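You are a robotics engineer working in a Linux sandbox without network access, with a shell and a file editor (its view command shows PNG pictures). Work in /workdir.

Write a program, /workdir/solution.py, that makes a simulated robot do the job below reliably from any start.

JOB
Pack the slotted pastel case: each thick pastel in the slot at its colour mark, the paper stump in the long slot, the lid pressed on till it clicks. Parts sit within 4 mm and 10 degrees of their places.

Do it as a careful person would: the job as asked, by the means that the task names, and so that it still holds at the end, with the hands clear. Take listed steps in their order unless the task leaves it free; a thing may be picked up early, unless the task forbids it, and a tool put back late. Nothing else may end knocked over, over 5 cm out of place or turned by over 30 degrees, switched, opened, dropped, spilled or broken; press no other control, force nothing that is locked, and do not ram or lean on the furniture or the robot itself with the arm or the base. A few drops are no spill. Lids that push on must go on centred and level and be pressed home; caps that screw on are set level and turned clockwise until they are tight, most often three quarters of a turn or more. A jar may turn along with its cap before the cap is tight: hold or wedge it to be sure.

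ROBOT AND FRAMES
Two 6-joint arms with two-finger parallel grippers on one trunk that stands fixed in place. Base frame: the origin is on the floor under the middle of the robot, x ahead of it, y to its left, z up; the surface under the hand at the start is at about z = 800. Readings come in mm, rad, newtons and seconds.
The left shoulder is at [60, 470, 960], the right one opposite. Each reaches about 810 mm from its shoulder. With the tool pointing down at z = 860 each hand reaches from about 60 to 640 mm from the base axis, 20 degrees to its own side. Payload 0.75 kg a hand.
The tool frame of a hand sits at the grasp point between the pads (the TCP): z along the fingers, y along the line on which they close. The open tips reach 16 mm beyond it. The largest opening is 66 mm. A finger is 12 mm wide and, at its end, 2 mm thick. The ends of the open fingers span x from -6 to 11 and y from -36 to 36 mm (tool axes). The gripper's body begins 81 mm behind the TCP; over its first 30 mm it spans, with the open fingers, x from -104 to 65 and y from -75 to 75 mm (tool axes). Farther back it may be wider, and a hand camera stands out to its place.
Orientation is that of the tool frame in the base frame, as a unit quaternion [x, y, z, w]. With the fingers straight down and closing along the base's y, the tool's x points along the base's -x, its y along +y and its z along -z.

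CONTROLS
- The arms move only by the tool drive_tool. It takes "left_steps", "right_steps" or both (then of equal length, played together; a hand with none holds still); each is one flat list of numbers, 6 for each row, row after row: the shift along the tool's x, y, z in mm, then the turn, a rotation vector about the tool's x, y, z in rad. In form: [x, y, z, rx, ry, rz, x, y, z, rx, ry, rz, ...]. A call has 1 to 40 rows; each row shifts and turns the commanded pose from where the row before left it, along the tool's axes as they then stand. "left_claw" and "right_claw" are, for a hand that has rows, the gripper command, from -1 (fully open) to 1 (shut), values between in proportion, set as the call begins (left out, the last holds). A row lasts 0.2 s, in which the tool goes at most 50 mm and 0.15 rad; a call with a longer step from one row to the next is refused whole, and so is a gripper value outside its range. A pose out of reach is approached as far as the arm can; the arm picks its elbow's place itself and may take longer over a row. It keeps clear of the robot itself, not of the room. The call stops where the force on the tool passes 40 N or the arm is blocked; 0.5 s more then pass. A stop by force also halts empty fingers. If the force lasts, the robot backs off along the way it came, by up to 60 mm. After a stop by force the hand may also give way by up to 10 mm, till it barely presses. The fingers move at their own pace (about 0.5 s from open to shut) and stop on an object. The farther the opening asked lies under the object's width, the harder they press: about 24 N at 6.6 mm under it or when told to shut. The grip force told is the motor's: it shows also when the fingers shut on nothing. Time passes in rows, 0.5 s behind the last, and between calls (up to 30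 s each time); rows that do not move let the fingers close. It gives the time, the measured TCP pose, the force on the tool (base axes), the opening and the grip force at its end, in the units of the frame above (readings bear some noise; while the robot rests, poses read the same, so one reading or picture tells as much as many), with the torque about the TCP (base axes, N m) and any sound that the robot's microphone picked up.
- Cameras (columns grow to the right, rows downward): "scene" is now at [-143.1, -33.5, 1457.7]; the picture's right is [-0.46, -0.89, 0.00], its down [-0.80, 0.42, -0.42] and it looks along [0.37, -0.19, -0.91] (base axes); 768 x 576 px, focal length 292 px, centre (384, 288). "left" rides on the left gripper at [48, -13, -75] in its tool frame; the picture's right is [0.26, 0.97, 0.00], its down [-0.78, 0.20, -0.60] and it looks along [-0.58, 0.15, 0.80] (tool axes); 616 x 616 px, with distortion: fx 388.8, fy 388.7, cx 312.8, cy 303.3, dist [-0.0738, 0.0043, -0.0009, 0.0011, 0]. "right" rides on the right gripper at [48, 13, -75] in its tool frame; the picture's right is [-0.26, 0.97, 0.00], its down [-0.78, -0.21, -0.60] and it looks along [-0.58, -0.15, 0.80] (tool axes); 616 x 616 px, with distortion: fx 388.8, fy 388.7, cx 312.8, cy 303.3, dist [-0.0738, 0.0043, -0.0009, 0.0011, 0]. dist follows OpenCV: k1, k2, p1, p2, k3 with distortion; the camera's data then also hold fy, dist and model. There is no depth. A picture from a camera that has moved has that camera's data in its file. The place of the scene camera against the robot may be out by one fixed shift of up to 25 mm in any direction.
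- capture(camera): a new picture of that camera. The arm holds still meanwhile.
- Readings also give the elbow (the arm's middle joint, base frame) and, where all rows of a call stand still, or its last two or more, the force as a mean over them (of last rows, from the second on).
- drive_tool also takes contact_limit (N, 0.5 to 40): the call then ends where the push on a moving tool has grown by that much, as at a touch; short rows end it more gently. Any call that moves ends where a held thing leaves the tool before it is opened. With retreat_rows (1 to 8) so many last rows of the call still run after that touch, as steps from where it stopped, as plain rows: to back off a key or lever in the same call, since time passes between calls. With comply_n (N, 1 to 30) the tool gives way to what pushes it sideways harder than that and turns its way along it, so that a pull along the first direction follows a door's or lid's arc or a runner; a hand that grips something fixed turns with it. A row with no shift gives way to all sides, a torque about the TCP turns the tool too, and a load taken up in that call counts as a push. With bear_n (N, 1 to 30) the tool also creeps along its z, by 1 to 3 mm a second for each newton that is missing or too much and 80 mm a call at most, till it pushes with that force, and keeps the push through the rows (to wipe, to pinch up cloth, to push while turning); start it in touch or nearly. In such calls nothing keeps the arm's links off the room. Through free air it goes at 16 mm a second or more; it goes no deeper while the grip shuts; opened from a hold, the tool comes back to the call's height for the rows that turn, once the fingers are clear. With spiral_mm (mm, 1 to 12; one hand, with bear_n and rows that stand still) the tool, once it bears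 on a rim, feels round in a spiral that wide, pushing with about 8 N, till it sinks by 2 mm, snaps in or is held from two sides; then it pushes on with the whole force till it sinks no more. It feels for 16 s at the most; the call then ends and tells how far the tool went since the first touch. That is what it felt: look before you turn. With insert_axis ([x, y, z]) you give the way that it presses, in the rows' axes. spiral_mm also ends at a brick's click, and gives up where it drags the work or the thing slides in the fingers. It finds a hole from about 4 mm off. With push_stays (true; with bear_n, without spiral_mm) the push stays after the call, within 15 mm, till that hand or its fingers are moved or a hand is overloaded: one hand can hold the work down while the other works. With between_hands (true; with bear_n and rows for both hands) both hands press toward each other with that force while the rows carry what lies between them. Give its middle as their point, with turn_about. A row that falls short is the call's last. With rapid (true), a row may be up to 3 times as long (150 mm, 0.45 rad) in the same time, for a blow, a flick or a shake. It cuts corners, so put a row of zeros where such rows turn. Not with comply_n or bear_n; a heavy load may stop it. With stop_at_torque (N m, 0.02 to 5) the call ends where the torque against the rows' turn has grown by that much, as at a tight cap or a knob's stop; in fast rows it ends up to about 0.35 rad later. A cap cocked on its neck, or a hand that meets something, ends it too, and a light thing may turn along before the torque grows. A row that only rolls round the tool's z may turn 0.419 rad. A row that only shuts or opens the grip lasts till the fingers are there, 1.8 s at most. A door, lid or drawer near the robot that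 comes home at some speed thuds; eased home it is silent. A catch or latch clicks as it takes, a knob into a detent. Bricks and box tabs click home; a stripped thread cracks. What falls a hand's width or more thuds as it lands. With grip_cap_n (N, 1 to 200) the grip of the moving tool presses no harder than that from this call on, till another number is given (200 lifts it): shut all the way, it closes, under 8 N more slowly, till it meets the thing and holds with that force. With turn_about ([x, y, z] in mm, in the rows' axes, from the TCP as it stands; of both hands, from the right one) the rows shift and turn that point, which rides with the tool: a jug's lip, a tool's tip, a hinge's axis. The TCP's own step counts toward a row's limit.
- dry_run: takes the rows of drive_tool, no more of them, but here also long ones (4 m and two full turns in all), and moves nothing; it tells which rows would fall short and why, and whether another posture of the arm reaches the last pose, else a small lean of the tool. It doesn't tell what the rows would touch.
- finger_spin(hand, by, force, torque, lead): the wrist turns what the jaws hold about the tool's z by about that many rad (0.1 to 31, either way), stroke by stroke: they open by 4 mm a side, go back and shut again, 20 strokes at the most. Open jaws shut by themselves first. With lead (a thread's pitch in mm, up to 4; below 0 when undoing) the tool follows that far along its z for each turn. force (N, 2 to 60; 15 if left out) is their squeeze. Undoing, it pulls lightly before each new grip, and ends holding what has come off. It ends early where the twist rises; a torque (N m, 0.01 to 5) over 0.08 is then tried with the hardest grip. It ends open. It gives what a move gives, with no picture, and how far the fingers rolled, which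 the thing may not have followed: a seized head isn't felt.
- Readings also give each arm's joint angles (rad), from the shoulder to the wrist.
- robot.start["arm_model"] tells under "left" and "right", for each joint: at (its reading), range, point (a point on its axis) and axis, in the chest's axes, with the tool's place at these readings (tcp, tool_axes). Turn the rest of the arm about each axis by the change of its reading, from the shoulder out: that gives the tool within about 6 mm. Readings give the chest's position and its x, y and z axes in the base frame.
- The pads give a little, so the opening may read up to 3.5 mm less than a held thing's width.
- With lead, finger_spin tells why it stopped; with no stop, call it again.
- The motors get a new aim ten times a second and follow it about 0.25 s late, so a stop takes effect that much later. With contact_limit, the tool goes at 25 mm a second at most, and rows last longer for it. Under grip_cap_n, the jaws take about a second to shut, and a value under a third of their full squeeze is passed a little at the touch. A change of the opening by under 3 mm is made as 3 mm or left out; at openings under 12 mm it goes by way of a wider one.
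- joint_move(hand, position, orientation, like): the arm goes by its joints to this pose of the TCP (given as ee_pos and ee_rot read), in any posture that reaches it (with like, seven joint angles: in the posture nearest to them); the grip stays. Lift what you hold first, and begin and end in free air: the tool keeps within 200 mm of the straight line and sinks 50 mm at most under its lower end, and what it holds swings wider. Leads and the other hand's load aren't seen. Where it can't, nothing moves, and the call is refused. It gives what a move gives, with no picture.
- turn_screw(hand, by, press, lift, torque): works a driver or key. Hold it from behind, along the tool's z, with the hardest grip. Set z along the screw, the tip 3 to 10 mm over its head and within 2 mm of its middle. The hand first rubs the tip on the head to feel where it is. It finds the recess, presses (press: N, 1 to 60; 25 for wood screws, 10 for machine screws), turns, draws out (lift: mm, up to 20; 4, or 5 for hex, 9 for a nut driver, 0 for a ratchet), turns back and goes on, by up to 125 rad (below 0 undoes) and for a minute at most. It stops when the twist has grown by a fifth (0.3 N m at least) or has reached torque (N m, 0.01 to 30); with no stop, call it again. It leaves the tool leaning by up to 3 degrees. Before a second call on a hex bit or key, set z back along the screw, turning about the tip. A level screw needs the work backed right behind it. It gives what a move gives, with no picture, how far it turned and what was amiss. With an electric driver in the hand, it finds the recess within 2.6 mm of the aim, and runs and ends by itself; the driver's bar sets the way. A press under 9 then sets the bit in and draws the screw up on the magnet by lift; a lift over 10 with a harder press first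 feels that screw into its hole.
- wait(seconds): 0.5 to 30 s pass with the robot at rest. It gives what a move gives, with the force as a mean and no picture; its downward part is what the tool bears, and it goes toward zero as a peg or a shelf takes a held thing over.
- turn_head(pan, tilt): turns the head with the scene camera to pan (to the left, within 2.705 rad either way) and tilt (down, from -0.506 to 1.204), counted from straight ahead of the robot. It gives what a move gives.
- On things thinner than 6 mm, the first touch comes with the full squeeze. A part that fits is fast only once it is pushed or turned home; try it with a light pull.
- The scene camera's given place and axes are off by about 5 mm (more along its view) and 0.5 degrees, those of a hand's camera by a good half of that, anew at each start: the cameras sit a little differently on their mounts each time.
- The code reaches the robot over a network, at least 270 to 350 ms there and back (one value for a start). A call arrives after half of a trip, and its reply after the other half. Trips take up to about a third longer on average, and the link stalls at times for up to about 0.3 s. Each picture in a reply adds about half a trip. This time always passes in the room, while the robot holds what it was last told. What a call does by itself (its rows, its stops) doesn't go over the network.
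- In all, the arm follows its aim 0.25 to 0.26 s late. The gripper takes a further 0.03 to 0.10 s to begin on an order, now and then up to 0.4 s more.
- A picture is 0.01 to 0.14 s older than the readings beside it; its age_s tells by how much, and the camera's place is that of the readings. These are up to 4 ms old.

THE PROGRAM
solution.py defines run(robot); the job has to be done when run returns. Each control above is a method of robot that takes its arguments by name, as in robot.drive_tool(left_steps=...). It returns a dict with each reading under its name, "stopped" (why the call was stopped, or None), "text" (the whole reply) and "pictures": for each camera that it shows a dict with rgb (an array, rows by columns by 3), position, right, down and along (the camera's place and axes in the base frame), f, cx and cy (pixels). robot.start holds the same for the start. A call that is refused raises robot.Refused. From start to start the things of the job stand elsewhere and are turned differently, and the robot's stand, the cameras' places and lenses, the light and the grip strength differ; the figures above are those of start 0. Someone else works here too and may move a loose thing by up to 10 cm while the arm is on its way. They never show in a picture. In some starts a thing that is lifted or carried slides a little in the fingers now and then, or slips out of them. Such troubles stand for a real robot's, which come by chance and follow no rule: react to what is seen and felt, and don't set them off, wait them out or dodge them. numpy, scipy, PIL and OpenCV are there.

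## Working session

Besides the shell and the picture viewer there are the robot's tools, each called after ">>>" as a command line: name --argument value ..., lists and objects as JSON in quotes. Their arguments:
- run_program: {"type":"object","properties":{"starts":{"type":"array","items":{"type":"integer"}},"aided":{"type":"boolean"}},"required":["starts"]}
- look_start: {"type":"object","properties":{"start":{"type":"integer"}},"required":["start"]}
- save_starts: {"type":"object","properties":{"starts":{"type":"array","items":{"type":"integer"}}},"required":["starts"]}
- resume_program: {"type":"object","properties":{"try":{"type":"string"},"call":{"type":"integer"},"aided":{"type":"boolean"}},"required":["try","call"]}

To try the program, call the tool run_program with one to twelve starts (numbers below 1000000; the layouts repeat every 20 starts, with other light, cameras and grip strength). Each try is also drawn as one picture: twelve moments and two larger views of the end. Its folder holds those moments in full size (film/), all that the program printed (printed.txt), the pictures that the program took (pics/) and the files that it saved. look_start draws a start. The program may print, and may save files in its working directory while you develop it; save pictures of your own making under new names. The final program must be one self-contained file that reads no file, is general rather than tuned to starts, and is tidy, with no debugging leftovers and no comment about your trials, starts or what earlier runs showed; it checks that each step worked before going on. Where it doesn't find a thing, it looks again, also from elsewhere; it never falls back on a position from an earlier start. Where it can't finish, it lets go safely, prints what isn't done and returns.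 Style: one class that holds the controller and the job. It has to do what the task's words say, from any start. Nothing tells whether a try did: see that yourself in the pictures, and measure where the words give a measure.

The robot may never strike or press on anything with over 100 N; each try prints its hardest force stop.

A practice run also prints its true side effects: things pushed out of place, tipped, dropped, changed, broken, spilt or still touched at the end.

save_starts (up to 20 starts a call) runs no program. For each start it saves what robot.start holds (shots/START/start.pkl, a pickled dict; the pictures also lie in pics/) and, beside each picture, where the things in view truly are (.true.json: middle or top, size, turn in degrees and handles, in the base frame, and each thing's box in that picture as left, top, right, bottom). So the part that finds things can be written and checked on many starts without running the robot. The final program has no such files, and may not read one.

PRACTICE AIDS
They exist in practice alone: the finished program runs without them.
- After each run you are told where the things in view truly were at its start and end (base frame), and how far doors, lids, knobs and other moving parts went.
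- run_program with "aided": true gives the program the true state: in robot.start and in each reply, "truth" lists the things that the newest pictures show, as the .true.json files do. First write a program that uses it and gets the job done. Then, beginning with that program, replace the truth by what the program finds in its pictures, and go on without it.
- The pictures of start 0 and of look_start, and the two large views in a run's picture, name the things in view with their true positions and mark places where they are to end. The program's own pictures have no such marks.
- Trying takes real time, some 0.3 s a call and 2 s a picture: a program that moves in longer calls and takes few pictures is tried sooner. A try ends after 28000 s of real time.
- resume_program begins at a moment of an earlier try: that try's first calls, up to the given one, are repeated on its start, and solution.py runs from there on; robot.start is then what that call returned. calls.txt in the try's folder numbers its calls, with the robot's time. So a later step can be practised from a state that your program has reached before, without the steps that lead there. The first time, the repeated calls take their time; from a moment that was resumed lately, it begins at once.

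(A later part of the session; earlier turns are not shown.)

```bash
cd /workdir && cat src/c_control.py
```

```text
# ---------------------------------------------------------------- the controller and the job

class PastelPacker:
    """Drives both arms, keeps track of what the cameras have seen, and packs the case."""

    def __init__(self, robot):
        self.robot = robot
        self.reading = dict(robot.start)
        self.arms = {hand: self.describe_arm(hand) for hand in HANDS}
        self.state = np.zeros(34)
        self.state[STATE["table"]] = TABLE_Z
        self.spread = np.diag(np.square(ARM_SPREAD * 2 + [20, 20, 0.2] * 3 + [2.0]))
        self.rods = []             # the pastels and the stump, as far as they have been found
        self.misses = []           # where the fingers have shut on nothing
        self.heard = ""
        self.lid_closed = False
        self.fallen_lid = None     # where the lid has slipped out of the fingers
        self.far_limit = np.inf    # beyond this x stand tall things

    # ------------------------------------------------------------ the arms' geometry

    def describe_arm(self, hand):
        start, model = self.robot.start, self.robot.start["arm_model"][hand]
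        chest = pose(np.array(start["chest axes"]).T, start["chest position"])
        tool = chest @ pose(Rotation.from_matrix(np.array(model["tool_axes"]).T).as_matrix(), model["tcp"])
        points = apply(chest, np.array(model["point"])[JOINTS])
        return SimpleNamespace(
            at=np.array(model["at"])[JOINTS], limits=np.array(model["range"])[JOINTS], points=points, tool=tool,
            axes=unit(np.array(model["axis"])[JOINTS] @ chest[:3, :3].T), wrist=apply(invert(tool), points[4]),
            mount=invert(self.read_pose(hand)) @ camera_pose(start["pictures"][hand]),
            command=self.read_pose(hand), way=np.zeros(6), bias=np.zeros(6), grip=None, load=None)

    def read_pose(self, hand):
        return pose(Rotation.from_quat(self.reading[hand + "_ee_rot"]).as_matrix(), self.reading[hand + "_ee_pos"])

    def forward(self, hand, joints, slopes=False):
        """The tool's pose at these joint angles, and its Jacobian if asked for."""
        arm, frame, columns = self.arms[hand], np.eye(4), []
        for point, axis, angle in zip(arm.points, arm.axes, joints - arm.at):
            if slopes:
                columns.append((apply(frame, point), frame[:3, :3] @ axis))
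            rotation = turn(axis * angle)
            frame = frame @ pose(rotation, point - rotation @ point)
        frame = frame @ arm.tool
        if not slopes:
            return frame
        points, axes = np.array(columns).transpose(1, 0, 2)
        return frame, np.c_[np.cross(axes, frame[:3, 3] - points), axes].T

    def inverse(self, hand, goal, joints):
        """Joint angles near the given ones that put the tool at a pose, or as near as they can."""
        joints, scale = np.array(joints, float), np.array([1, 1, 1, 200, 200, 200])
        for _ in range(30):
            frame, slopes = self.forward(hand, joints, slopes=True)
            error, slopes = pose_error(goal, frame) * scale, slopes * scale[:, None]
            if abs(error).max() < 0.02:
                break
            step = np.linalg.solve(slopes.T @ slopes + 20 * np.eye(6), slopes.T @ error)
            joints += step * min(1, 0.4 / abs(step).max())
            joints[2] = max(joints[2], 0.4)
        return joints

    def joints(self, hand, read=None):
        """The motors' angles, worked out from the read pose, which is told more finely than they are."""
        told = np.array(self.reading[hand + "_joint angles"])[JOINTS]
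        return self.inverse(hand, self.read_pose(hand) if read is None else read, told)

    def offsets(self, hand):
        return self.state[STATE[hand]][:6]

    def tool(self, hand):
        """Where the tool truly is."""
        return self.forward(hand, self.joints(hand) + self.offsets(hand))

    def mount(self, hand, errors=None):
        """The camera's true pose in the tool frame."""
        return self.arms[hand].mount @ twist((self.state[STATE[hand]] if errors is None else errors)[6:12])

    def stretch(self, hand, tool):
        arm = self.arms[hand]
        return np.linalg.norm(apply(tool, arm.wrist) - arm.points[1])

    def frame(self, name):
        x, y, yaw = self.state[STATE[name]]
        return pose(turn(yaw * Z), [x, y, self.table])

    @property
    def table(self):
        return self.state[STATE["table"]][0]

    def opening(self, hand):
        return self.reading[hand + "_width"]

    # ------------------------------------------------------------ moving

    def drive(self, hand, commands, opening=None, **options):
        """Send the hand through commanded poses; returns why it was stopped, if it was."""
        arm, chain = self.arms[hand], [self.arms[hand].command]
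        for command in commands:
            start, error = chain[-1], pose_error(command, chain[-1])
            count = int(1 + max(np.linalg.norm(error[:3]) / 48, np.linalg.norm(error[3:]) / 0.145))
            chain += [advanced(start, error * (k + 1) / count) for k in range(count)]
        if opening is not None:
            options[hand + "_claw"] = claw(opening)
        for first in range(0, len(chain) - 1, 40):
            rows = chain[first:first + 41]
            options[hand + "_steps"] = [float(v) for a, b in zip(rows, rows[1:]) for v in untwist(invert(a) @ b)]
            try:
                reply = self.robot.drive_tool(**options)
            except self.robot.Refused as refusal:
                raise Setback(f"a move of the {hand} arm was refused: {refusal}") from refusal
            self.reading.update(reply)
            self.heard += str(reply.get("heard", ""))
            arm.command = rows[-1]
            if self.reading["stopped"]:
                arm.command, arm.way = self.read_pose(hand), np.zeros(6)
                return self.reading["stopped"]
        return None

    def route(self, hand, goals, speed):
        """Motor angles, row by row, along straight lines through true poses, easing in and out."""
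        joints = self.joints(hand) + self.offsets(hand)
        here, rows = self.forward(hand, joints), [joints]
        for goal in goals:
            error = pose_error(goal, here)
            count = int(np.ceil(max(np.linalg.norm(error[:3]) / speed, np.linalg.norm(error[3:]) / 0.09, 0.1)))
            for part in np.arange(1, count + 1) / count:
                part -= 0.3 * np.sin(2 * np.pi * part) / (2 * np.pi)
                rows.append(self.inverse(hand, advanced(here, part * error), rows[-1]))
            here = goal
        return np.array(rows) - self.offsets(hand)

    def slack(self, hand):
        """How far each joint's command stands from its reading, apart from the lead against friction."""
        arm, joints = self.arms[hand], self.joints(hand)
        return self.inverse(hand, arm.command, joints) - joints - arm.way * FRICTION

    def move(self, hand, *goals, speed=28.0, **options):
        """Move through true poses, each joint's command leading by its friction."""
        arm, rows, slack = self.arms[hand], self.route(hand, goals, speed), self.slack(hand)
        commands, gone = [], 0.0
        for before, row in zip(rows, rows[1:]):
            arm.way = np.clip(arm.way + (row - before) / 0.0012, -1, 1)
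            gone = min(1.0, gone + abs(row - before).max() / 0.3)
            commands.append(self.forward(hand, row + slack + gone ** 2 * (arm.bias - slack) + arm.way * FRICTION))
        stopped = self.drive(hand, commands + commands[-1:] * 2, **options)
        if stopped:
            raise Setback(f"the {hand} arm was stopped: {stopped}")
        if gone > 0.9:
            arm.bias += 0.25 * np.clip(self.slack(hand) - arm.bias, -0.02, 0.02)

    def settle(self, hand, goal, within=0.7, tries=6):
        """Creep up on a true pose; returns the distance left."""
        for attempt in range(tries + 1):
            error = pose_error(goal, self.tool(hand))
            distance = np.linalg.norm(error[:3] * [1, 1, 0.7])
            if attempt == tries or (distance < within and np.linalg.norm(error[3:]) < 0.02):
                return distance
            self.move(hand, goal)

    def set_fingers(self, hand, opening, **options):
        """Open or shut the fingers on the spot, and wait till they are there or have stopped on something."""
        for attempt in range(4):
            before = self.opening(hand)
            self.drive(hand, [self.arms[hand].command] * 2, opening, **options)
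            if abs(self.opening(hand) - opening) < 2 or (attempt and abs(self.opening(hand) - before) < 1.5):
                return

    # ------------------------------------------------------------ looking and calibrating

    def look(self, hand, *names, whole=False):
        """Take a picture with a hand's camera and fit the named things to it; one that shows whole is searched for."""
        picture = self.robot.capture(camera=hand)["pictures"][hand]
        view = make_view(picture, None, hand)
        view.joints = self.joints(hand, camera_pose(picture) @ invert(self.arms[hand].mount))
        view.opening, view.fits, view.missing = self.opening(hand), {}, []
        self.spread[STATE[hand], STATE[hand]] += np.square(ARM_DRIFT)
        self.place_camera(view)
        self.hide_hand(view)
        self.hide_other_hand(view)
        view.free, view.near_free = view.clear.copy(), cv2.dilate(view.clear, np.ones((25, 25)))
        self.place_loads()
        hide_rods(view, self.rods)
        for name in names:
            self.track(view, name, whole)
        return view

    def place_loads(self):
        for hand, arm in self.arms.items():
            if arm.load:
                tool = self.tool(hand)
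                arm.load.centre, arm.load.axis, arm.load.support = apply(tool, arm.grip.centre), tool[:3, :3] @ arm.grip.axis, None

    def place_camera(self, view, play=np.zeros(6)):
        view.tool = self.forward(view.hand, view.joints + self.offsets(view.hand)) @ twist(play)
        view.camera = view.tool @ self.mount(view.hand)

    def hide_hand(self, view):
        local = invert(self.mount(view.hand))
        for side in (-1, 1):
            hide(view, apply(local, finger_points(side, view.opening, (0, 20, 40, 60))))
            hide(view, apply(local, carriage_points(side, view.opening)))

    def hide_other_hand(self, view):
        other = OTHER[view.hand]
        for side in (-1, 1):
            points = apply(invert(view.camera) @ self.tool(other), finger_points(side, self.opening(other), (0, 70)))
            if points[:, 2].min() > 20:
                hide(view, points, 3)

    def absorb(self, index, value, spread):
        """Take a new estimate of some unknowns into the filter."""
        block = np.ix_(index, index)
        gain = self.spread[:, index] @ np.linalg.inv(self.spread[block])
        self.state += gain @ (value - self.state[index])
        self.spread += gain @ (spread - self.spread[block]) @ gain.T
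        self.spread = (self.spread + self.spread.T) / 2

    def fit_thing(self, view, name, place=None, doubt=(0.2, 0.2, 0.001), start=None):
        """Fit a thing to a view, either at its known place or afresh near a given one."""
        index = np.r_[STATE[view.hand], STATE[name], STATE["table"]]
        prior, spread = np.r_[self.state[index], np.zeros(6)], np.diag(np.r_[np.zeros(16), np.square(PLAY)])
        spread[:16, :16] = self.spread[np.ix_(index, index)]
        if place is not None:
            prior[12:15], spread[12:15], spread[:, 12:15] = place, 0, 0
        spread[12:15, 12:15] += np.diag(np.square(doubt))

        def camera_of(value):
            thing = pose(turn(value[14] * Z), [value[12], value[13], value[15]])
            tool = self.forward(view.hand, view.joints + value[:6]) @ twist(value[16:])
            return invert(thing) @ tool @ self.mount(view.hand, value)

        reaches = (10, 6, 4, 3) if doubt[0] < 1 else (24, 16, 10, 6, 4, 3)
        fit = fit_edges(view, EDGES[name], camera_of, prior, spread, reaches, start)
        fit.index, fit.prior_spread, fit.afresh = index, spread[:16, :16], place is not None
        fit.good = fit.count >= max(20, 0.6 * fit.shown) and fit.share > 0.3 and fit.surprise < 40
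        return fit

    def accept(self, view, name, fit):
        if fit.afresh:
            self.spread[STATE[name]], self.spread[:, STATE[name]] = 0, 0
        self.spread[np.ix_(fit.index, fit.index)] = fit.prior_spread
        self.absorb(fit.index, fit.value[:16], fit.spread[:16, :16])
        self.place_camera(view, fit.value[16:])
        view.fits[name] = fit
        for rod in self.rods:
            if rod.support:
                frame = self.frame(rod.support)
                rod.centre, rod.axis = apply(frame, rod.local_centre), frame[:3, :3] @ rod.local_axis

    def track(self, view, name, whole):
        """Fit a thing where it was, else where a nudge may have left it, else wherever it shows."""
        fit = self.fit_thing(view, name)
        if not fit.good and fit.shown >= 25:
            fit = self.fit_thing(view, name, doubt=(3, 3, 0.025))
            fit.good &= fit.count > min(0.85 * fit.shown, 70)
            found = self.search(view, name) if whole and not fit.good else None
            if found:
                unmoved = self.fit_thing(view, name, start=found.value)
                fit = unmoved if unmoved.good and unmoved.count > 0.9 * found.count else found
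            if not fit.good:
                view.missing.append(name)
        if fit.good:
            self.accept(view, name, fit)

    def search(self, view, name):
        """Find a thing anywhere near its last place.  All three have much the same outline, as has a sheet of paper."""
        def right(fit):
            if name == "case":
                return label_runs_right(view, fit.camera)
            return np.linalg.norm(fit.value[12:14] - self.frame("case")[:2, 3]) > 130 and (name == "lid" or fit.sides == 4)

        fits = [self.fit_thing(view, name, place[1:], (8, 8, 0.08))
                for place in match_plan(view, name, self.frame(name)[:3, 3], (120, 120))]
        fits = [fit for fit in fits if fit.good and fit.corner and fit.count >= 70
                and (fit.share > 0.6 or fit.count > 0.88 * fit.shown) and right(fit)]
        return max(fits, key=lambda fit: fit.count ** 2 / fit.shown, default=None)

    def fit_fingers(self, view):
        """Find the camera's place on the hand from the outline of the open fingers."""
        index, everywhere = STATE[view.hand], np.ones_like(view.clear)
        prior, spread = self.state[index], self.spread[np.ix_(index, index)]
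        starts = [prior + np.r_[np.zeros(6), shift, np.zeros(3)] for shift in product((-4, 0, 4), (-4, 0, 4), (-8, 0, 8))]
        fits = [fit_edges(view, finger_edges, lambda value: self.mount(view.hand, value), prior, spread,
                          (14, 8, 4, 2), start, everywhere, 0) for start in starts]
        fit = max(fits, key=lambda fit: fit.count)
        if fit.count < 52 or fit.surprise > 25:
            return False
        self.absorb(index, fit.value, fit.spread)
        return True

    def viewpoint(self, hand, target, distance, pitch=-0.35, yaw=0.0, roll=0.0, ahead=-0.22):
        """A tool pose whose camera sees a point above the fingers; it leans outward as the reach demands."""
        arm, mount = self.arms[hand], self.mount(hand)
        outward = unit((target - arm.points[1]) * [1, 1, 0])
        for lean in np.arange(0, 1.2, 0.05):
            axes = turn(lean * np.cross(outward, Z)) @ grip_axes(turn(yaw * Z) @ X, pitch, roll)
            tool = pose(axes, target - axes @ apply(mount, distance * unit(np.array([0, ahead, 1]))))
            if self.stretch(hand, tool) < EASY_STRETCH - 7:
                break
        return tool

    def parking(self, hand):
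        return pose(FINGERS_DOWN, [320, 330 * SIDE[hand], self.table + 160])

    def travel(self, hand, goal, height=70.0, **options):
        """Go to a pose by a way that keeps the tool at least so high over the table."""
        floor, here = self.table + height, self.tool(hand)
        error = pose_error(goal, here)
        near = np.linalg.norm(error[:2]) < 25 and np.linalg.norm(error[3:]) < 0.5
        rise, drop = ([] if near or end[2, 3] > floor - 5 else [shifted(end, (floor - end[2, 3]) * Z)] for end in (here, goal))
        if np.linalg.norm(error[3:]) > 2.2:
            rise.append(pose(FINGERS_DOWN, np.maximum((here + goal)[:3, 3] / 2, [-999, -999, floor])))
        self.move(hand, *rise, *drop, goal, **options)

    def park(self, hand):
        if np.linalg.norm((self.parking(hand) - self.tool(hand))[:3, 3]) > 20:
            self.travel(hand, self.parking(hand), height=80)

    def overview(self, name):
        """Rough places of a thing from the scene camera."""
        picture = self.robot.capture(camera="scene")["pictures"]["scene"]
        view = make_view(picture, camera_pose(picture))
        middle, half = REACH[name]
        return match_plan(view, name, np.r_[middle, self.table], half)

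    def hover_over(self, hand, name, distance=290, pitch=-0.3, yaw=0.0):
        """Go to where the camera sees all of a thing; empty fingers open out of the way."""
        goal = self.viewpoint(hand, self.frame(name)[:3, 3], distance, pitch, yaw)
        self.travel(hand, goal, opening=None if self.arms[hand].grip else FULL_OPENING)

    def locate(self, hand, name):
        """Find a thing with a hand's camera, from several sides, led by the scene camera."""
        for _, *place in self.overview(name):
            self.state[STATE[name]] = place
            for side in ((290, -0.3, 0.0), (330, -0.1, 0.3), (270, -0.4, -0.3)):
                self.hover_over(hand, name, *side)
                view = self.look(hand)
                fit = self.search(view, name)
                if fit and fit.sides >= 3:
                    return self.accept(view, name, fit)
        raise Setback(f"the {name} was not found")

    def confirm(self, hand, name):
        """Make sure where a thing is, by a look at the whole of it."""
        self.park(OTHER[hand])
        self.hover_over(hand, name, 260, -0.2)
        fit = self.look(hand, name, whole=True).fits.get(name)
        if not (fit and fit.corner):
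            self.locate(hand, name)

    def calibrate_camera(self, hand, backdrop):
        """Find the camera's place on the hand.  In the lightest of several pictures only the fingers stay dark."""
        lightest = 0
        for _, x, y, _ in self.overview(backdrop):
            for shift in ((-50, -55), (10, -55), (10, 55), (-50, 55)):
                target = np.r_[np.add((x, y), shift), self.table + 10]
                self.travel(hand, self.viewpoint(hand, target, 200, pitch=-0.1, ahead=-0.17), opening=FULL_OPENING)
                picture = self.look(hand).picture
                lightest = np.maximum(lightest, picture["rgb"])
            if self.fit_fingers(make_view(dict(picture, rgb=lightest), None, hand)):
                return
        raise Setback(f"the {hand} fingers were not seen clearly")

    def calibrate_arm(self, hand, name, poses):
        """Learn an arm's errors by looking at a known thing from several sides."""
        for distance, pitch, yaw, roll in poses:
            middle = self.frame(name)[:3, 3]
            self.travel(hand, self.viewpoint(hand, middle, distance, pitch, yaw * SIDE[hand], roll * SIDE[hand]))
            self.look(hand, name, whole=True)

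    def prepare(self):
        """Find the case, the lid and the board, and calibrate both arms on them."""
        sides = ((230, 0.15, 0.4, 0.0), (220, -0.3, -0.3, -0.3), (200, 0.0, 0.0, -0.7))
        for hand in HANDS:
            self.park(hand)
        self.calibrate_camera("right", "lid")
        self.locate("right", "case")
        self.calibrate_arm("right", "case", sides)
        self.locate("right", "lid")
        self.park("right")
        self.calibrate_camera("left", "board")
        self.locate("left", "board")
        self.calibrate_arm("left", "board", sides[:2])
        self.calibrate_arm("left", "case", ((240, -0.1, -0.3, -0.3), (200, 0.0, 0.0, -0.7)))
        self.far_limit = self.frame("board")[0, 3] + 240
```

```bash
cd /workdir && cat src/c_stock.py src/e_job.py
```

```text
    # ------------------------------------------------------------ finding the rods

    def over(self, name, points, half, middle=0.0, margin=0.0):
        """Which points lie over a rectangle on a thing."""
        local = apply(invert(self.frame(name)), points)
        return (abs(local[..., 0] - middle) < half[0] + margin) & (abs(local[..., 1]) < half[1] + margin)

    def lay(self, rod, centre, axis):
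        """Note where a rod lies and on what, so that it follows when that is found to have moved.

        The height of one that lies in a groove or wholly on the table is known better than it is seen.
        """
        ends = centre + np.outer((-1, 0, 1), rod.half * axis)
        under = {name: self.over(name, ends, BOARD_HALF if name == "board" else CASE_HALF) for name in EDGES}
        in_groove = under["board"][1] and abs(axis @ self.frame("board")[:3, 1]) > 0.985
        if in_groove or not np.any(list(under.values())):
            centre, axis = np.r_[centre[:2], self.table + (GROOVE_Z if in_groove else RADIUS)], unit(axis * [1, 1, 0])
        rod.centre, rod.axis, rod.support = centre, axis, next((name for name in under if under[name][1]), None)
        if rod.support:
            local = invert(self.frame(rod.support))
            rod.local_centre, rod.local_axis = apply(local, centre), local[:3, :3] @ axis

    def berth(self, place, half=PASTEL_HALF):
        """A rod as it would lie in a slot or groove."""
        frame = self.frame(place[0])
        return SimpleNamespace(centre=apply(frame, place[1]), axis=frame[:3, 1], half=half)

    def vacant(self, place, rod):
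        berth = self.berth(place, rod.half)
        return all(rod_distance(berth, other) > 2 * RADIUS + 2 for other in self.rods if other is not rod)

    def tone(self, views, rod):
        """A rod's colour against the board or the foam near it, which share its light; None if no rod shows."""
        points = np.vstack([apply(self.frame("board"), BOARD_SAMPLES), apply(self.frame("case"), FOAM_SAMPLES)])
        known = np.repeat([(0, 0, 0), FOAM_TONE], [len(BOARD_SAMPLES), len(FOAM_SAMPLES)], 0)
        order, found, weights = np.argsort(np.linalg.norm(points - rod.centre, axis=1)), [], []
        for view in views:
            pixels, face = project(view.picture, apply(invert(view.camera), points))[None], rod_tone(view, rod)
            nearest = order[sample(view.clear, pixels)[0, order] > 0.99][:120]
            if face and len(nearest) > 20:
                ground = sample(view.tones, pixels)[0, nearest]
                light = ground - known[nearest]
                found.append(face[0] - np.r_[light[:, 0].mean(), np.average(light[:, 1:], 0, unburnt(ground)), light[:, 0].mean()])
                weights.append(face[1])
        tone = np.average(found, 0, weights) if found else None
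        return None if found and self.over("case", rod.centre, CASE_HALF) and like_foam(tone) else tone

    def gaze(self, hand, target, distance, yaw=0.0, roll=0.0):
        self.travel(hand, self.viewpoint(hand, target, distance, -0.1, yaw, roll, ahead=-0.35), opening=FULL_OPENING)
        return self.look(hand, "board", "case")

    def spots_near(self, middle, step, with_case):
        """Where the middle of a rod may be that lies near a point."""
        spots = np.array(list(product(np.arange(-165, 166, step), np.arange(-215, 216, step), [0.0]))) + middle * [1, 1, 0]
        on_case = self.over("case", spots, CASE_HALF, margin=3)
        levels = [GROOVE_Z * self.over("board", spots, BOARD_HALF), (FOAM_Z + 6) * on_case,
                  (LID_Z + RADIUS) * self.over("lid", spots, CASE_HALF)]
        return (spots + np.outer(self.table + np.maximum(np.max(levels, 0), RADIUS), Z))[with_case | ~on_case]

    def fit_lying(self, views, half, centre, axis, count=400):
        """The rod that lies near a guess; on the case it may be at any height and slant."""
        height = (2.0 if self.over("case", centre, CASE_HALF) else 0.75) * min(len(views), 2)
        return fit_rod(sights_of(views), half, centre, axis, (3, 2, height, 2.4 / half, 0.7 * height / half), count)

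    def judge(self, views, rod):
        """Note the colour of something seen, and what its place says against its being one of the rods."""
        x, _, z = apply(invert(self.frame("case")), rod.centre)
        over_slot = abs((x + 18) % 36 - 18) < 4.5
        sunk = self.over("case", rod.centre, CASE_INNER) and z < (SEAT_Z if over_slot else FOAM_Z + RADIUS) - 4
        rod.tone = None if sunk else self.tone(views, rod)
        rod.stray = max(rod.centre[0] - max(self.frame(name)[0, 3] for name in ("board", "case")) - 125, 0)
        rod.misses = sum(np.linalg.norm(rod.centre - spot) < 10 for spot in self.misses)

    def pick_out(self, views, middle, with_case, names):
        """Everything in some views that looks like one of the named rods."""
        seen = []
        for half, step, count in ((PASTEL_HALF, 3, 50), (STUMP_HALF, 4, 8)):
            if half in map(half_length, names):
                guesses = scan_rods(sights_of(views), half, self.spots_near(middle, step, with_case), count)
                seen += [self.fit_lying(views, half, *guess, 150) for guess in guesses]
        for view in views:
            hide_rods(view, [rod for rod in seen if rod.likeness > SURE])
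        for rod in seen:
            self.judge(views, rod)
        return seen

    def survey(self, hand, middle, yaw):
        """Views of the table round a point."""
        self.park(OTHER[hand])
        stations = ((-75, -100), (25, -100), (110, -100), (110, 80), (25, 80), (-75, 80))
        return [self.gaze(hand, middle + [x, y * SIDE[hand], 10], 250, yaw) for x, y in stations]

    def close_views(self, hand, point):
        self.park(OTHER[hand])
        return [self.gaze(hand, point, 160, yaw, roll) for yaw, roll in ((-0.3, 0.4), (0.0, 0.0), (0.3, -0.4))]

    def examine(self, rod):
        """Take a closer look at something that may be a rod."""
        views = self.close_views("left" if rod.centre[1] > -40 else "right", rod.centre)
        vars(rod).update(vars(self.fit_lying(views, rod.half, rod.centre, rod.axis)), examined=True)
        self.judge(views, rod)

    def overhang(self, views, name):
        """How far a rod shows beyond the play that its slot leaves it; None if it does not show there at all.

        One that has not dropped in rides with an end on the wall or the label.
        """
        berth, fits = self.berth(SLOTS[name], half_length(name)), []
        for along in (0, -6, 6):
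            rise, doubt = along * (0.4 if name == STUMP else 0.8), 0.5 + abs(along) / 6
            centre, axis = berth.centre + along * berth.axis + abs(rise) * Z, unit(berth.axis + rise / berth.half * Z)
            fits.append(fit_rod(sights_of(views), berth.half, centre, axis,
                                (2, 1.5, doubt, 1 / berth.half, doubt / berth.half), 300))
        rod = max(fits, key=lambda fit: fit.likeness + 0.005 * (fit is fits[0]))
        rod.tone, frame = self.tone(views, rod), frame_along(berth.axis)
        if merit(rod, name) < -2:
            return None
        (along, across, _), slant = (rod.centre - berth.centre) @ frame, rod.half * rod.axis @ frame[:, 1]
        return max(abs(along) - (STUMP_PLAY if name == STUMP else PASTEL_PLAY), abs(across) - PASTEL_PLAY,
                   abs(slant) - PASTEL_PLAY)

    def check_slot(self, hand, views, name, expected):
        """Whether the named rod lies in its slot; in doubt, or against expectation, by some closer looks."""
        overhang = self.overhang(views, name)
        if expected if overhang is None else not expected or overhang > 0.3:
            overhang = self.overhang(self.close_views(hand, self.berth(SLOTS[name]).centre), name)
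        return overhang is not None and overhang < 1.5

    def note_packed(self, name):
        rod = self.berth(SLOTS[name], half_length(name))
        rod.name, rod.packed = name, True
        self.lay(rod, rod.centre, rod.axis)
        self.rods = [other for other in self.rods if other.name != name] + [rod]

    def packed(self):
        return [rod.name for rod in self.rods if rod.packed]

    def inspect(self, yaw=0.0):
        """Keep as known only the rods that are seen in the slots; those that lie in each other's are not packed."""
        self.confirm("right", "case")
        middle = self.frame("case")[:3, 3]
        views = [self.gaze("right", middle + [x, y, 10], 200, yaw) for x, y in ((-20, -70), (50, -70), (50, 70), (-20, 70))]
        names = [name for name in NAMES if self.check_slot("right", views, name, name in self.packed())]
        self.rods = []
        for name in names:
            self.note_packed(name)
            self.rods[-1].tone = self.tone(views, self.rods[-1])
        for rod, name in zip(sort_pale(self.rods), names):
            rod.packed = rod.name == name

    def take_stock(self, yaw):
        """Find all the rods anew: those in the case, then the rest, searching ever more widely."""
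        if self.rods:
            self.inspect(yaw)
        settled, seen, names = self.rods, [], [name for name in NAMES if all(rod.name != name for rod in self.rods)]
        for hand, name, aside in (("left", "board", 0), ("right", "case", 0), ("left", "board", 150), ("right", "lid", 0)):
            if not names:
                return
            self.confirm(hand, name)
            middle = self.frame(name)[:3, 3] + aside * Y
            seen += self.pick_out(self.survey(hand, middle, yaw), middle, name == "case", names)
            for _ in range(8):
                chosen = name_rods(seen, names, settled)
                doubtful = [rod for rod in chosen if not rod.examined and not convincing(rod)]
                if not doubtful:
                    break
                self.examine(doubtful[0])
            self.rods = settled + chosen
            for rod in chosen:
                self.lay(rod, rod.centre, rod.axis)
            if len(chosen) == len(names) and all(map(convincing, chosen)):
                return

    # ------------------------------------------------------------ the lid

    def lid_place(self, name, lift=0.0, shift=0.0):
        """The lid's frame, with x toward the left, where it lies free or on the case, or off from there."""
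        frame = self.frame(name)
        return facing_left(frame) @ pose(np.eye(3), [shift, 0, lift + LID_SEAT_Z * (name == "case")])

    def lid_grip(self, *places):
        """The most upright grip on the handle with which the arm reaches the lid in all these frames."""
        for pitch in np.radians((0, 10, 20, 28, 35, 42)):
            grip = make_grip(0, pitch, 7)
            tools = [shifted(tool_on_lid(grip, lid), lift * Z) for lid in places for lift in (-5, 40)]
            if max(self.stretch(LID_HAND, tool) for tool in tools) < EASY_STRETCH:
                return grip
        raise Setback("the lid or the case is out of reach")

    def take_lid(self):
        """Look at the case and the lid as the hand will stand to them, and take the lid."""
        hand = LID_HAND
        self.confirm(hand, "lid")
        grip = self.lid_grip(self.lid_place("lid"), self.lid_place("case"))
        for name, back in (("case", 110), ("lid", 110), ("lid", 35), ("lid", 25)):
            self.travel(hand, backed(tool_on_lid(grip, self.lid_place(name)), back), opening=FULL_OPENING)
            if name not in self.look(hand, name, whole=back > 100).fits and back != 25:
                raise Setback(f"the {name} is not where it was")
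        self.lift_lid(grip, self.lid_place("lid"))

    def lift_lid(self, grip, lid):
        """Shut the fingers on the handle of the lid that lies in this frame, and raise it clear of the case."""
        hand, tool = LID_HAND, tool_on_lid(grip, lid)
        self.reach(hand, tool, opening=34)
        self.set_fingers(hand, 0, grip_cap_n=200)
        if not self.holding(hand):
            raise Setback("the fingers missed the lid's handle")
        local = invert(self.tool(hand)) @ lid
        self.arms[hand].grip = SimpleNamespace(centre=apply(local, LID_GRIP_Z * Z) * [1, 0, 1],
                                               axis=unit(local[:3, 0] * [1, 0, 1]))
        self.move(hand, shifted(tool, (LID_SEAT_Z + LID_LIFT) * Z), speed=10)
        self.measure_lid()

    def fetch_lid(self):
        """Find a lid that has slipped; if it has come down on the case, lay it back in its place."""
        hand = LID_HAND
        for pitch, yaw in ((-0.2, 0.0), (-0.1, 0.4), (-0.35, -0.4)):
            self.travel(hand, self.viewpoint(hand, self.fallen_lid, 300, pitch, yaw), height=100, opening=FULL_OPENING)
            lid = fit_fallen_lid(self.look(hand), self.fallen_lid)
            if lid is not None:
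                break
        else:
            self.fallen_lid = None
            raise Setback("the lid that slipped was not found")
        if lid[2, 3] < self.table + 5:
            self.state[STATE["lid"]] = *lid[:2, 3], heading(lid[:, 0])
        else:
            grip = self.lid_grip(lid, self.lid_place("lid"))
            self.travel(hand, backed(tool_on_lid(grip, lid), 40), height=100)
            self.lift_lid(grip, lid)
            self.set_down(hand)
        self.fallen_lid = None

    def held_lid(self):
        """The lid's frame within the tool's."""
        grip = self.arms[LID_HAND].grip
        axes = FINGERS_DOWN @ frame_along(FINGERS_DOWN @ grip.axis)
        return pose(axes, grip.centre - LID_GRIP_Z * axes[:, 2])

    def measure_lid(self):
        """See how the lid sits in the fingers."""
        hand = LID_HAND
        if not self.holding(hand):
            raise Setback("the lid slipped out of the fingers")
        rods, self.rods = self.rods, []
        view, self.rods = self.look(hand), rods
        lid = fit_held_lid(view, self.mount(hand), self.held_lid())
        if lid is None:
            raise Setback("the lid does not show as it should in the fingers")
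        self.arms[hand].grip = SimpleNamespace(centre=apply(lid, LID_GRIP_Z * Z), axis=lid[:3, 0])

    def case_under_lid(self):
        """Whether the free hand's camera finds the case under the lid that is held over it."""
        hand, target = OTHER[LID_HAND], self.lid_place("case", 2, 70)[:3, 3]
        corners = list(product((-CASE_HALF[0], CASE_HALF[0]), (-CASE_HALF[1], CASE_HALF[1]), (0, LID_Z)))
        for pitch, roll in ((0.3, -0.65), (0.45, -0.4)):
            self.travel(hand, self.viewpoint(hand, target, 270, pitch, 0, roll, ahead=-0.3), opening=FULL_OPENING)
            view = self.look(hand)
            hide(view, apply(invert(view.camera) @ self.tool(LID_HAND) @ self.held_lid(), corners))
            fit = self.fit_thing(view, "case")
            if fit.good and fit.corner:
                return True
        return False

    def lid_over(self, *place):
        return tool_on_lid(self.arms[LID_HAND].grip, self.lid_place(*place))

    def press_lid(self, shift):
        """Lower the lid level on the case and push it down, harder and harder, till it is heard to click."""
        hand, arm = LID_HAND, self.arms[LID_HAND]
        self.heard = ""
        self.move(hand, self.lid_over("case", -2, shift), speed=3)
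        for _ in range(14):
            if "snap" in self.heard or self.drive(hand, [shifted(arm.command, -1.5 * row * Z) for row in (1, 2, 3, 3, 3)]):
                break
        return "snap" in self.heard

    def close_lid(self):
        """Put the lid on; where it does not click, lift it and try a little farther along the case."""
        hand = LID_HAND
        self.take_lid()
        for shift in (0.0, 1.5, -1.5):
            self.move(hand, self.lid_over("case", LID_LIFT), speed=18)
            self.measure_lid()
            self.settle(hand, self.lid_over("case", LID_LIFT), within=1.5)
            if not self.case_under_lid():
                raise Setback("the case is not under the lid")
            self.move(hand, self.lid_over("case", 9, shift), speed=4)
            self.measure_lid()
            self.settle(hand, self.lid_over("case", 9, shift), within=0.5)
            if self.press_lid(shift):
                self.lid_closed, self.arms[hand].grip = True, None
                self.move(hand, self.tool(hand))
                return self.let_go(hand, 40)
        raise Setback("the lid did not click")

    # ------------------------------------------------------------ the job

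    def pack_rods(self):
        """Take each loose rod to its slot, the stump last; one that blocks a slot makes way first."""
        while len(self.packed()) < len(self.rods):
            loose = sorted((rod for rod in self.rods if not rod.packed),
                           key=lambda rod: (rod.support != "case", NAMES.index(rod.name)))
            ready = [rod for rod in loose if self.vacant(SLOTS[rod.name], rod)]
            if ready:
                self.transfer(ready[0], SLOTS[ready[0].name])
            elif self.free_grooves(loose[0]):
                self.transfer(loose[0], self.free_grooves(loose[0])[0])
            else:
                raise Setback(f"there is no room to put the {loose[0].name} rod aside")

    def set_down(self, hand):
        """Lay down what a hand holds: the lid where it came from, a rod in a groove or slot within reach."""
        arm = self.arms[hand]
        if arm.load is None:
            self.travel(hand, self.lid_over("lid", 10), height=LID_GRIP_Z + LID_SEAT_Z + LID_LIFT, speed=15)
            self.move(hand, self.lid_over("lid", 0.5), speed=4)
            return self.let_go(hand, 40)
        own = [SLOTS[arm.load.name]] if self.vacant(SLOTS[arm.load.name], arm.load) else []
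        for place in own + self.free_grooves(arm.load):
            if self.placing(hand, arm.load, arm.grip, place):
                return self.put(hand, place)
        self.lower_and_open(hand)

    def lower_and_open(self, hand):
        tool = self.tool(hand)
        below = apply(tool, self.arms[hand].grip.centre)
        height = self.heights(below[None], self.arms[hand].load, 25)[0] + (12 if self.arms[hand].load else LID_GRIP_Z)
        self.move(hand, shifted(tool, (height - below[2]) * Z), speed=8)
        self.let_go(hand, 30)

    def recover(self):
        """After a setback: draw the empty hands back, lay down what is still held, and clear the view."""
        for hand in sorted(HANDS, key=lambda hand: self.arms[hand].grip is not None and self.holding(hand)):
            arm = self.arms[hand]
            try:
                if arm.grip and self.holding(hand):
                    self.move(hand, shifted(self.tool(hand), 15 * Z), speed=8)
                    self.set_down(hand)
            except Setback as trouble:
                print(f"While laying down what was held, {trouble}.")
            try:
                if arm.grip and not arm.load and not self.holding(hand):
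                    self.fallen_lid = np.r_[self.tool(hand)[:2, 3], self.table + LID_Z]
                elif arm.grip and self.holding(hand):
                    self.lower_and_open(hand)
                if self.tool(hand)[2, 3] < self.table + 120:
                    self.let_go(hand, max(26, self.opening(hand)))
                arm.grip = arm.load = None
                self.park(hand)
            except Setback as trouble:
                print(f"While drawing back, {trouble}.")

    def attempt(self, number):
        if not np.isfinite(self.far_limit):
            self.prepare()
        if self.fallen_lid is not None:
            self.fetch_lid()
        self.take_stock(yaw=(0.0, 0.35, -0.35)[number % 3])
        if len(self.packed()) < len(self.rods):
            self.pack_rods()
            self.inspect()
        if len(self.packed()) < len(NAMES):
            raise Setback("not all rods are in their slots")
        self.close_lid()

    def do_job(self):
        for number in range(ATTEMPTS):
            try:
                if not self.lid_closed:
                    self.attempt(number)
                for hand in HANDS:
                    self.park(hand)
                break
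            except Setback as trouble:
                print(f"Setback: {trouble}.")
                self.recover()
        missing = [name for name in NAMES if name not in self.packed()]
        print("The case is packed and shut." if self.lid_closed else
              f"Not done: the lid is not on; not in their slots: {', '.join(missing) or 'none'}.")
```

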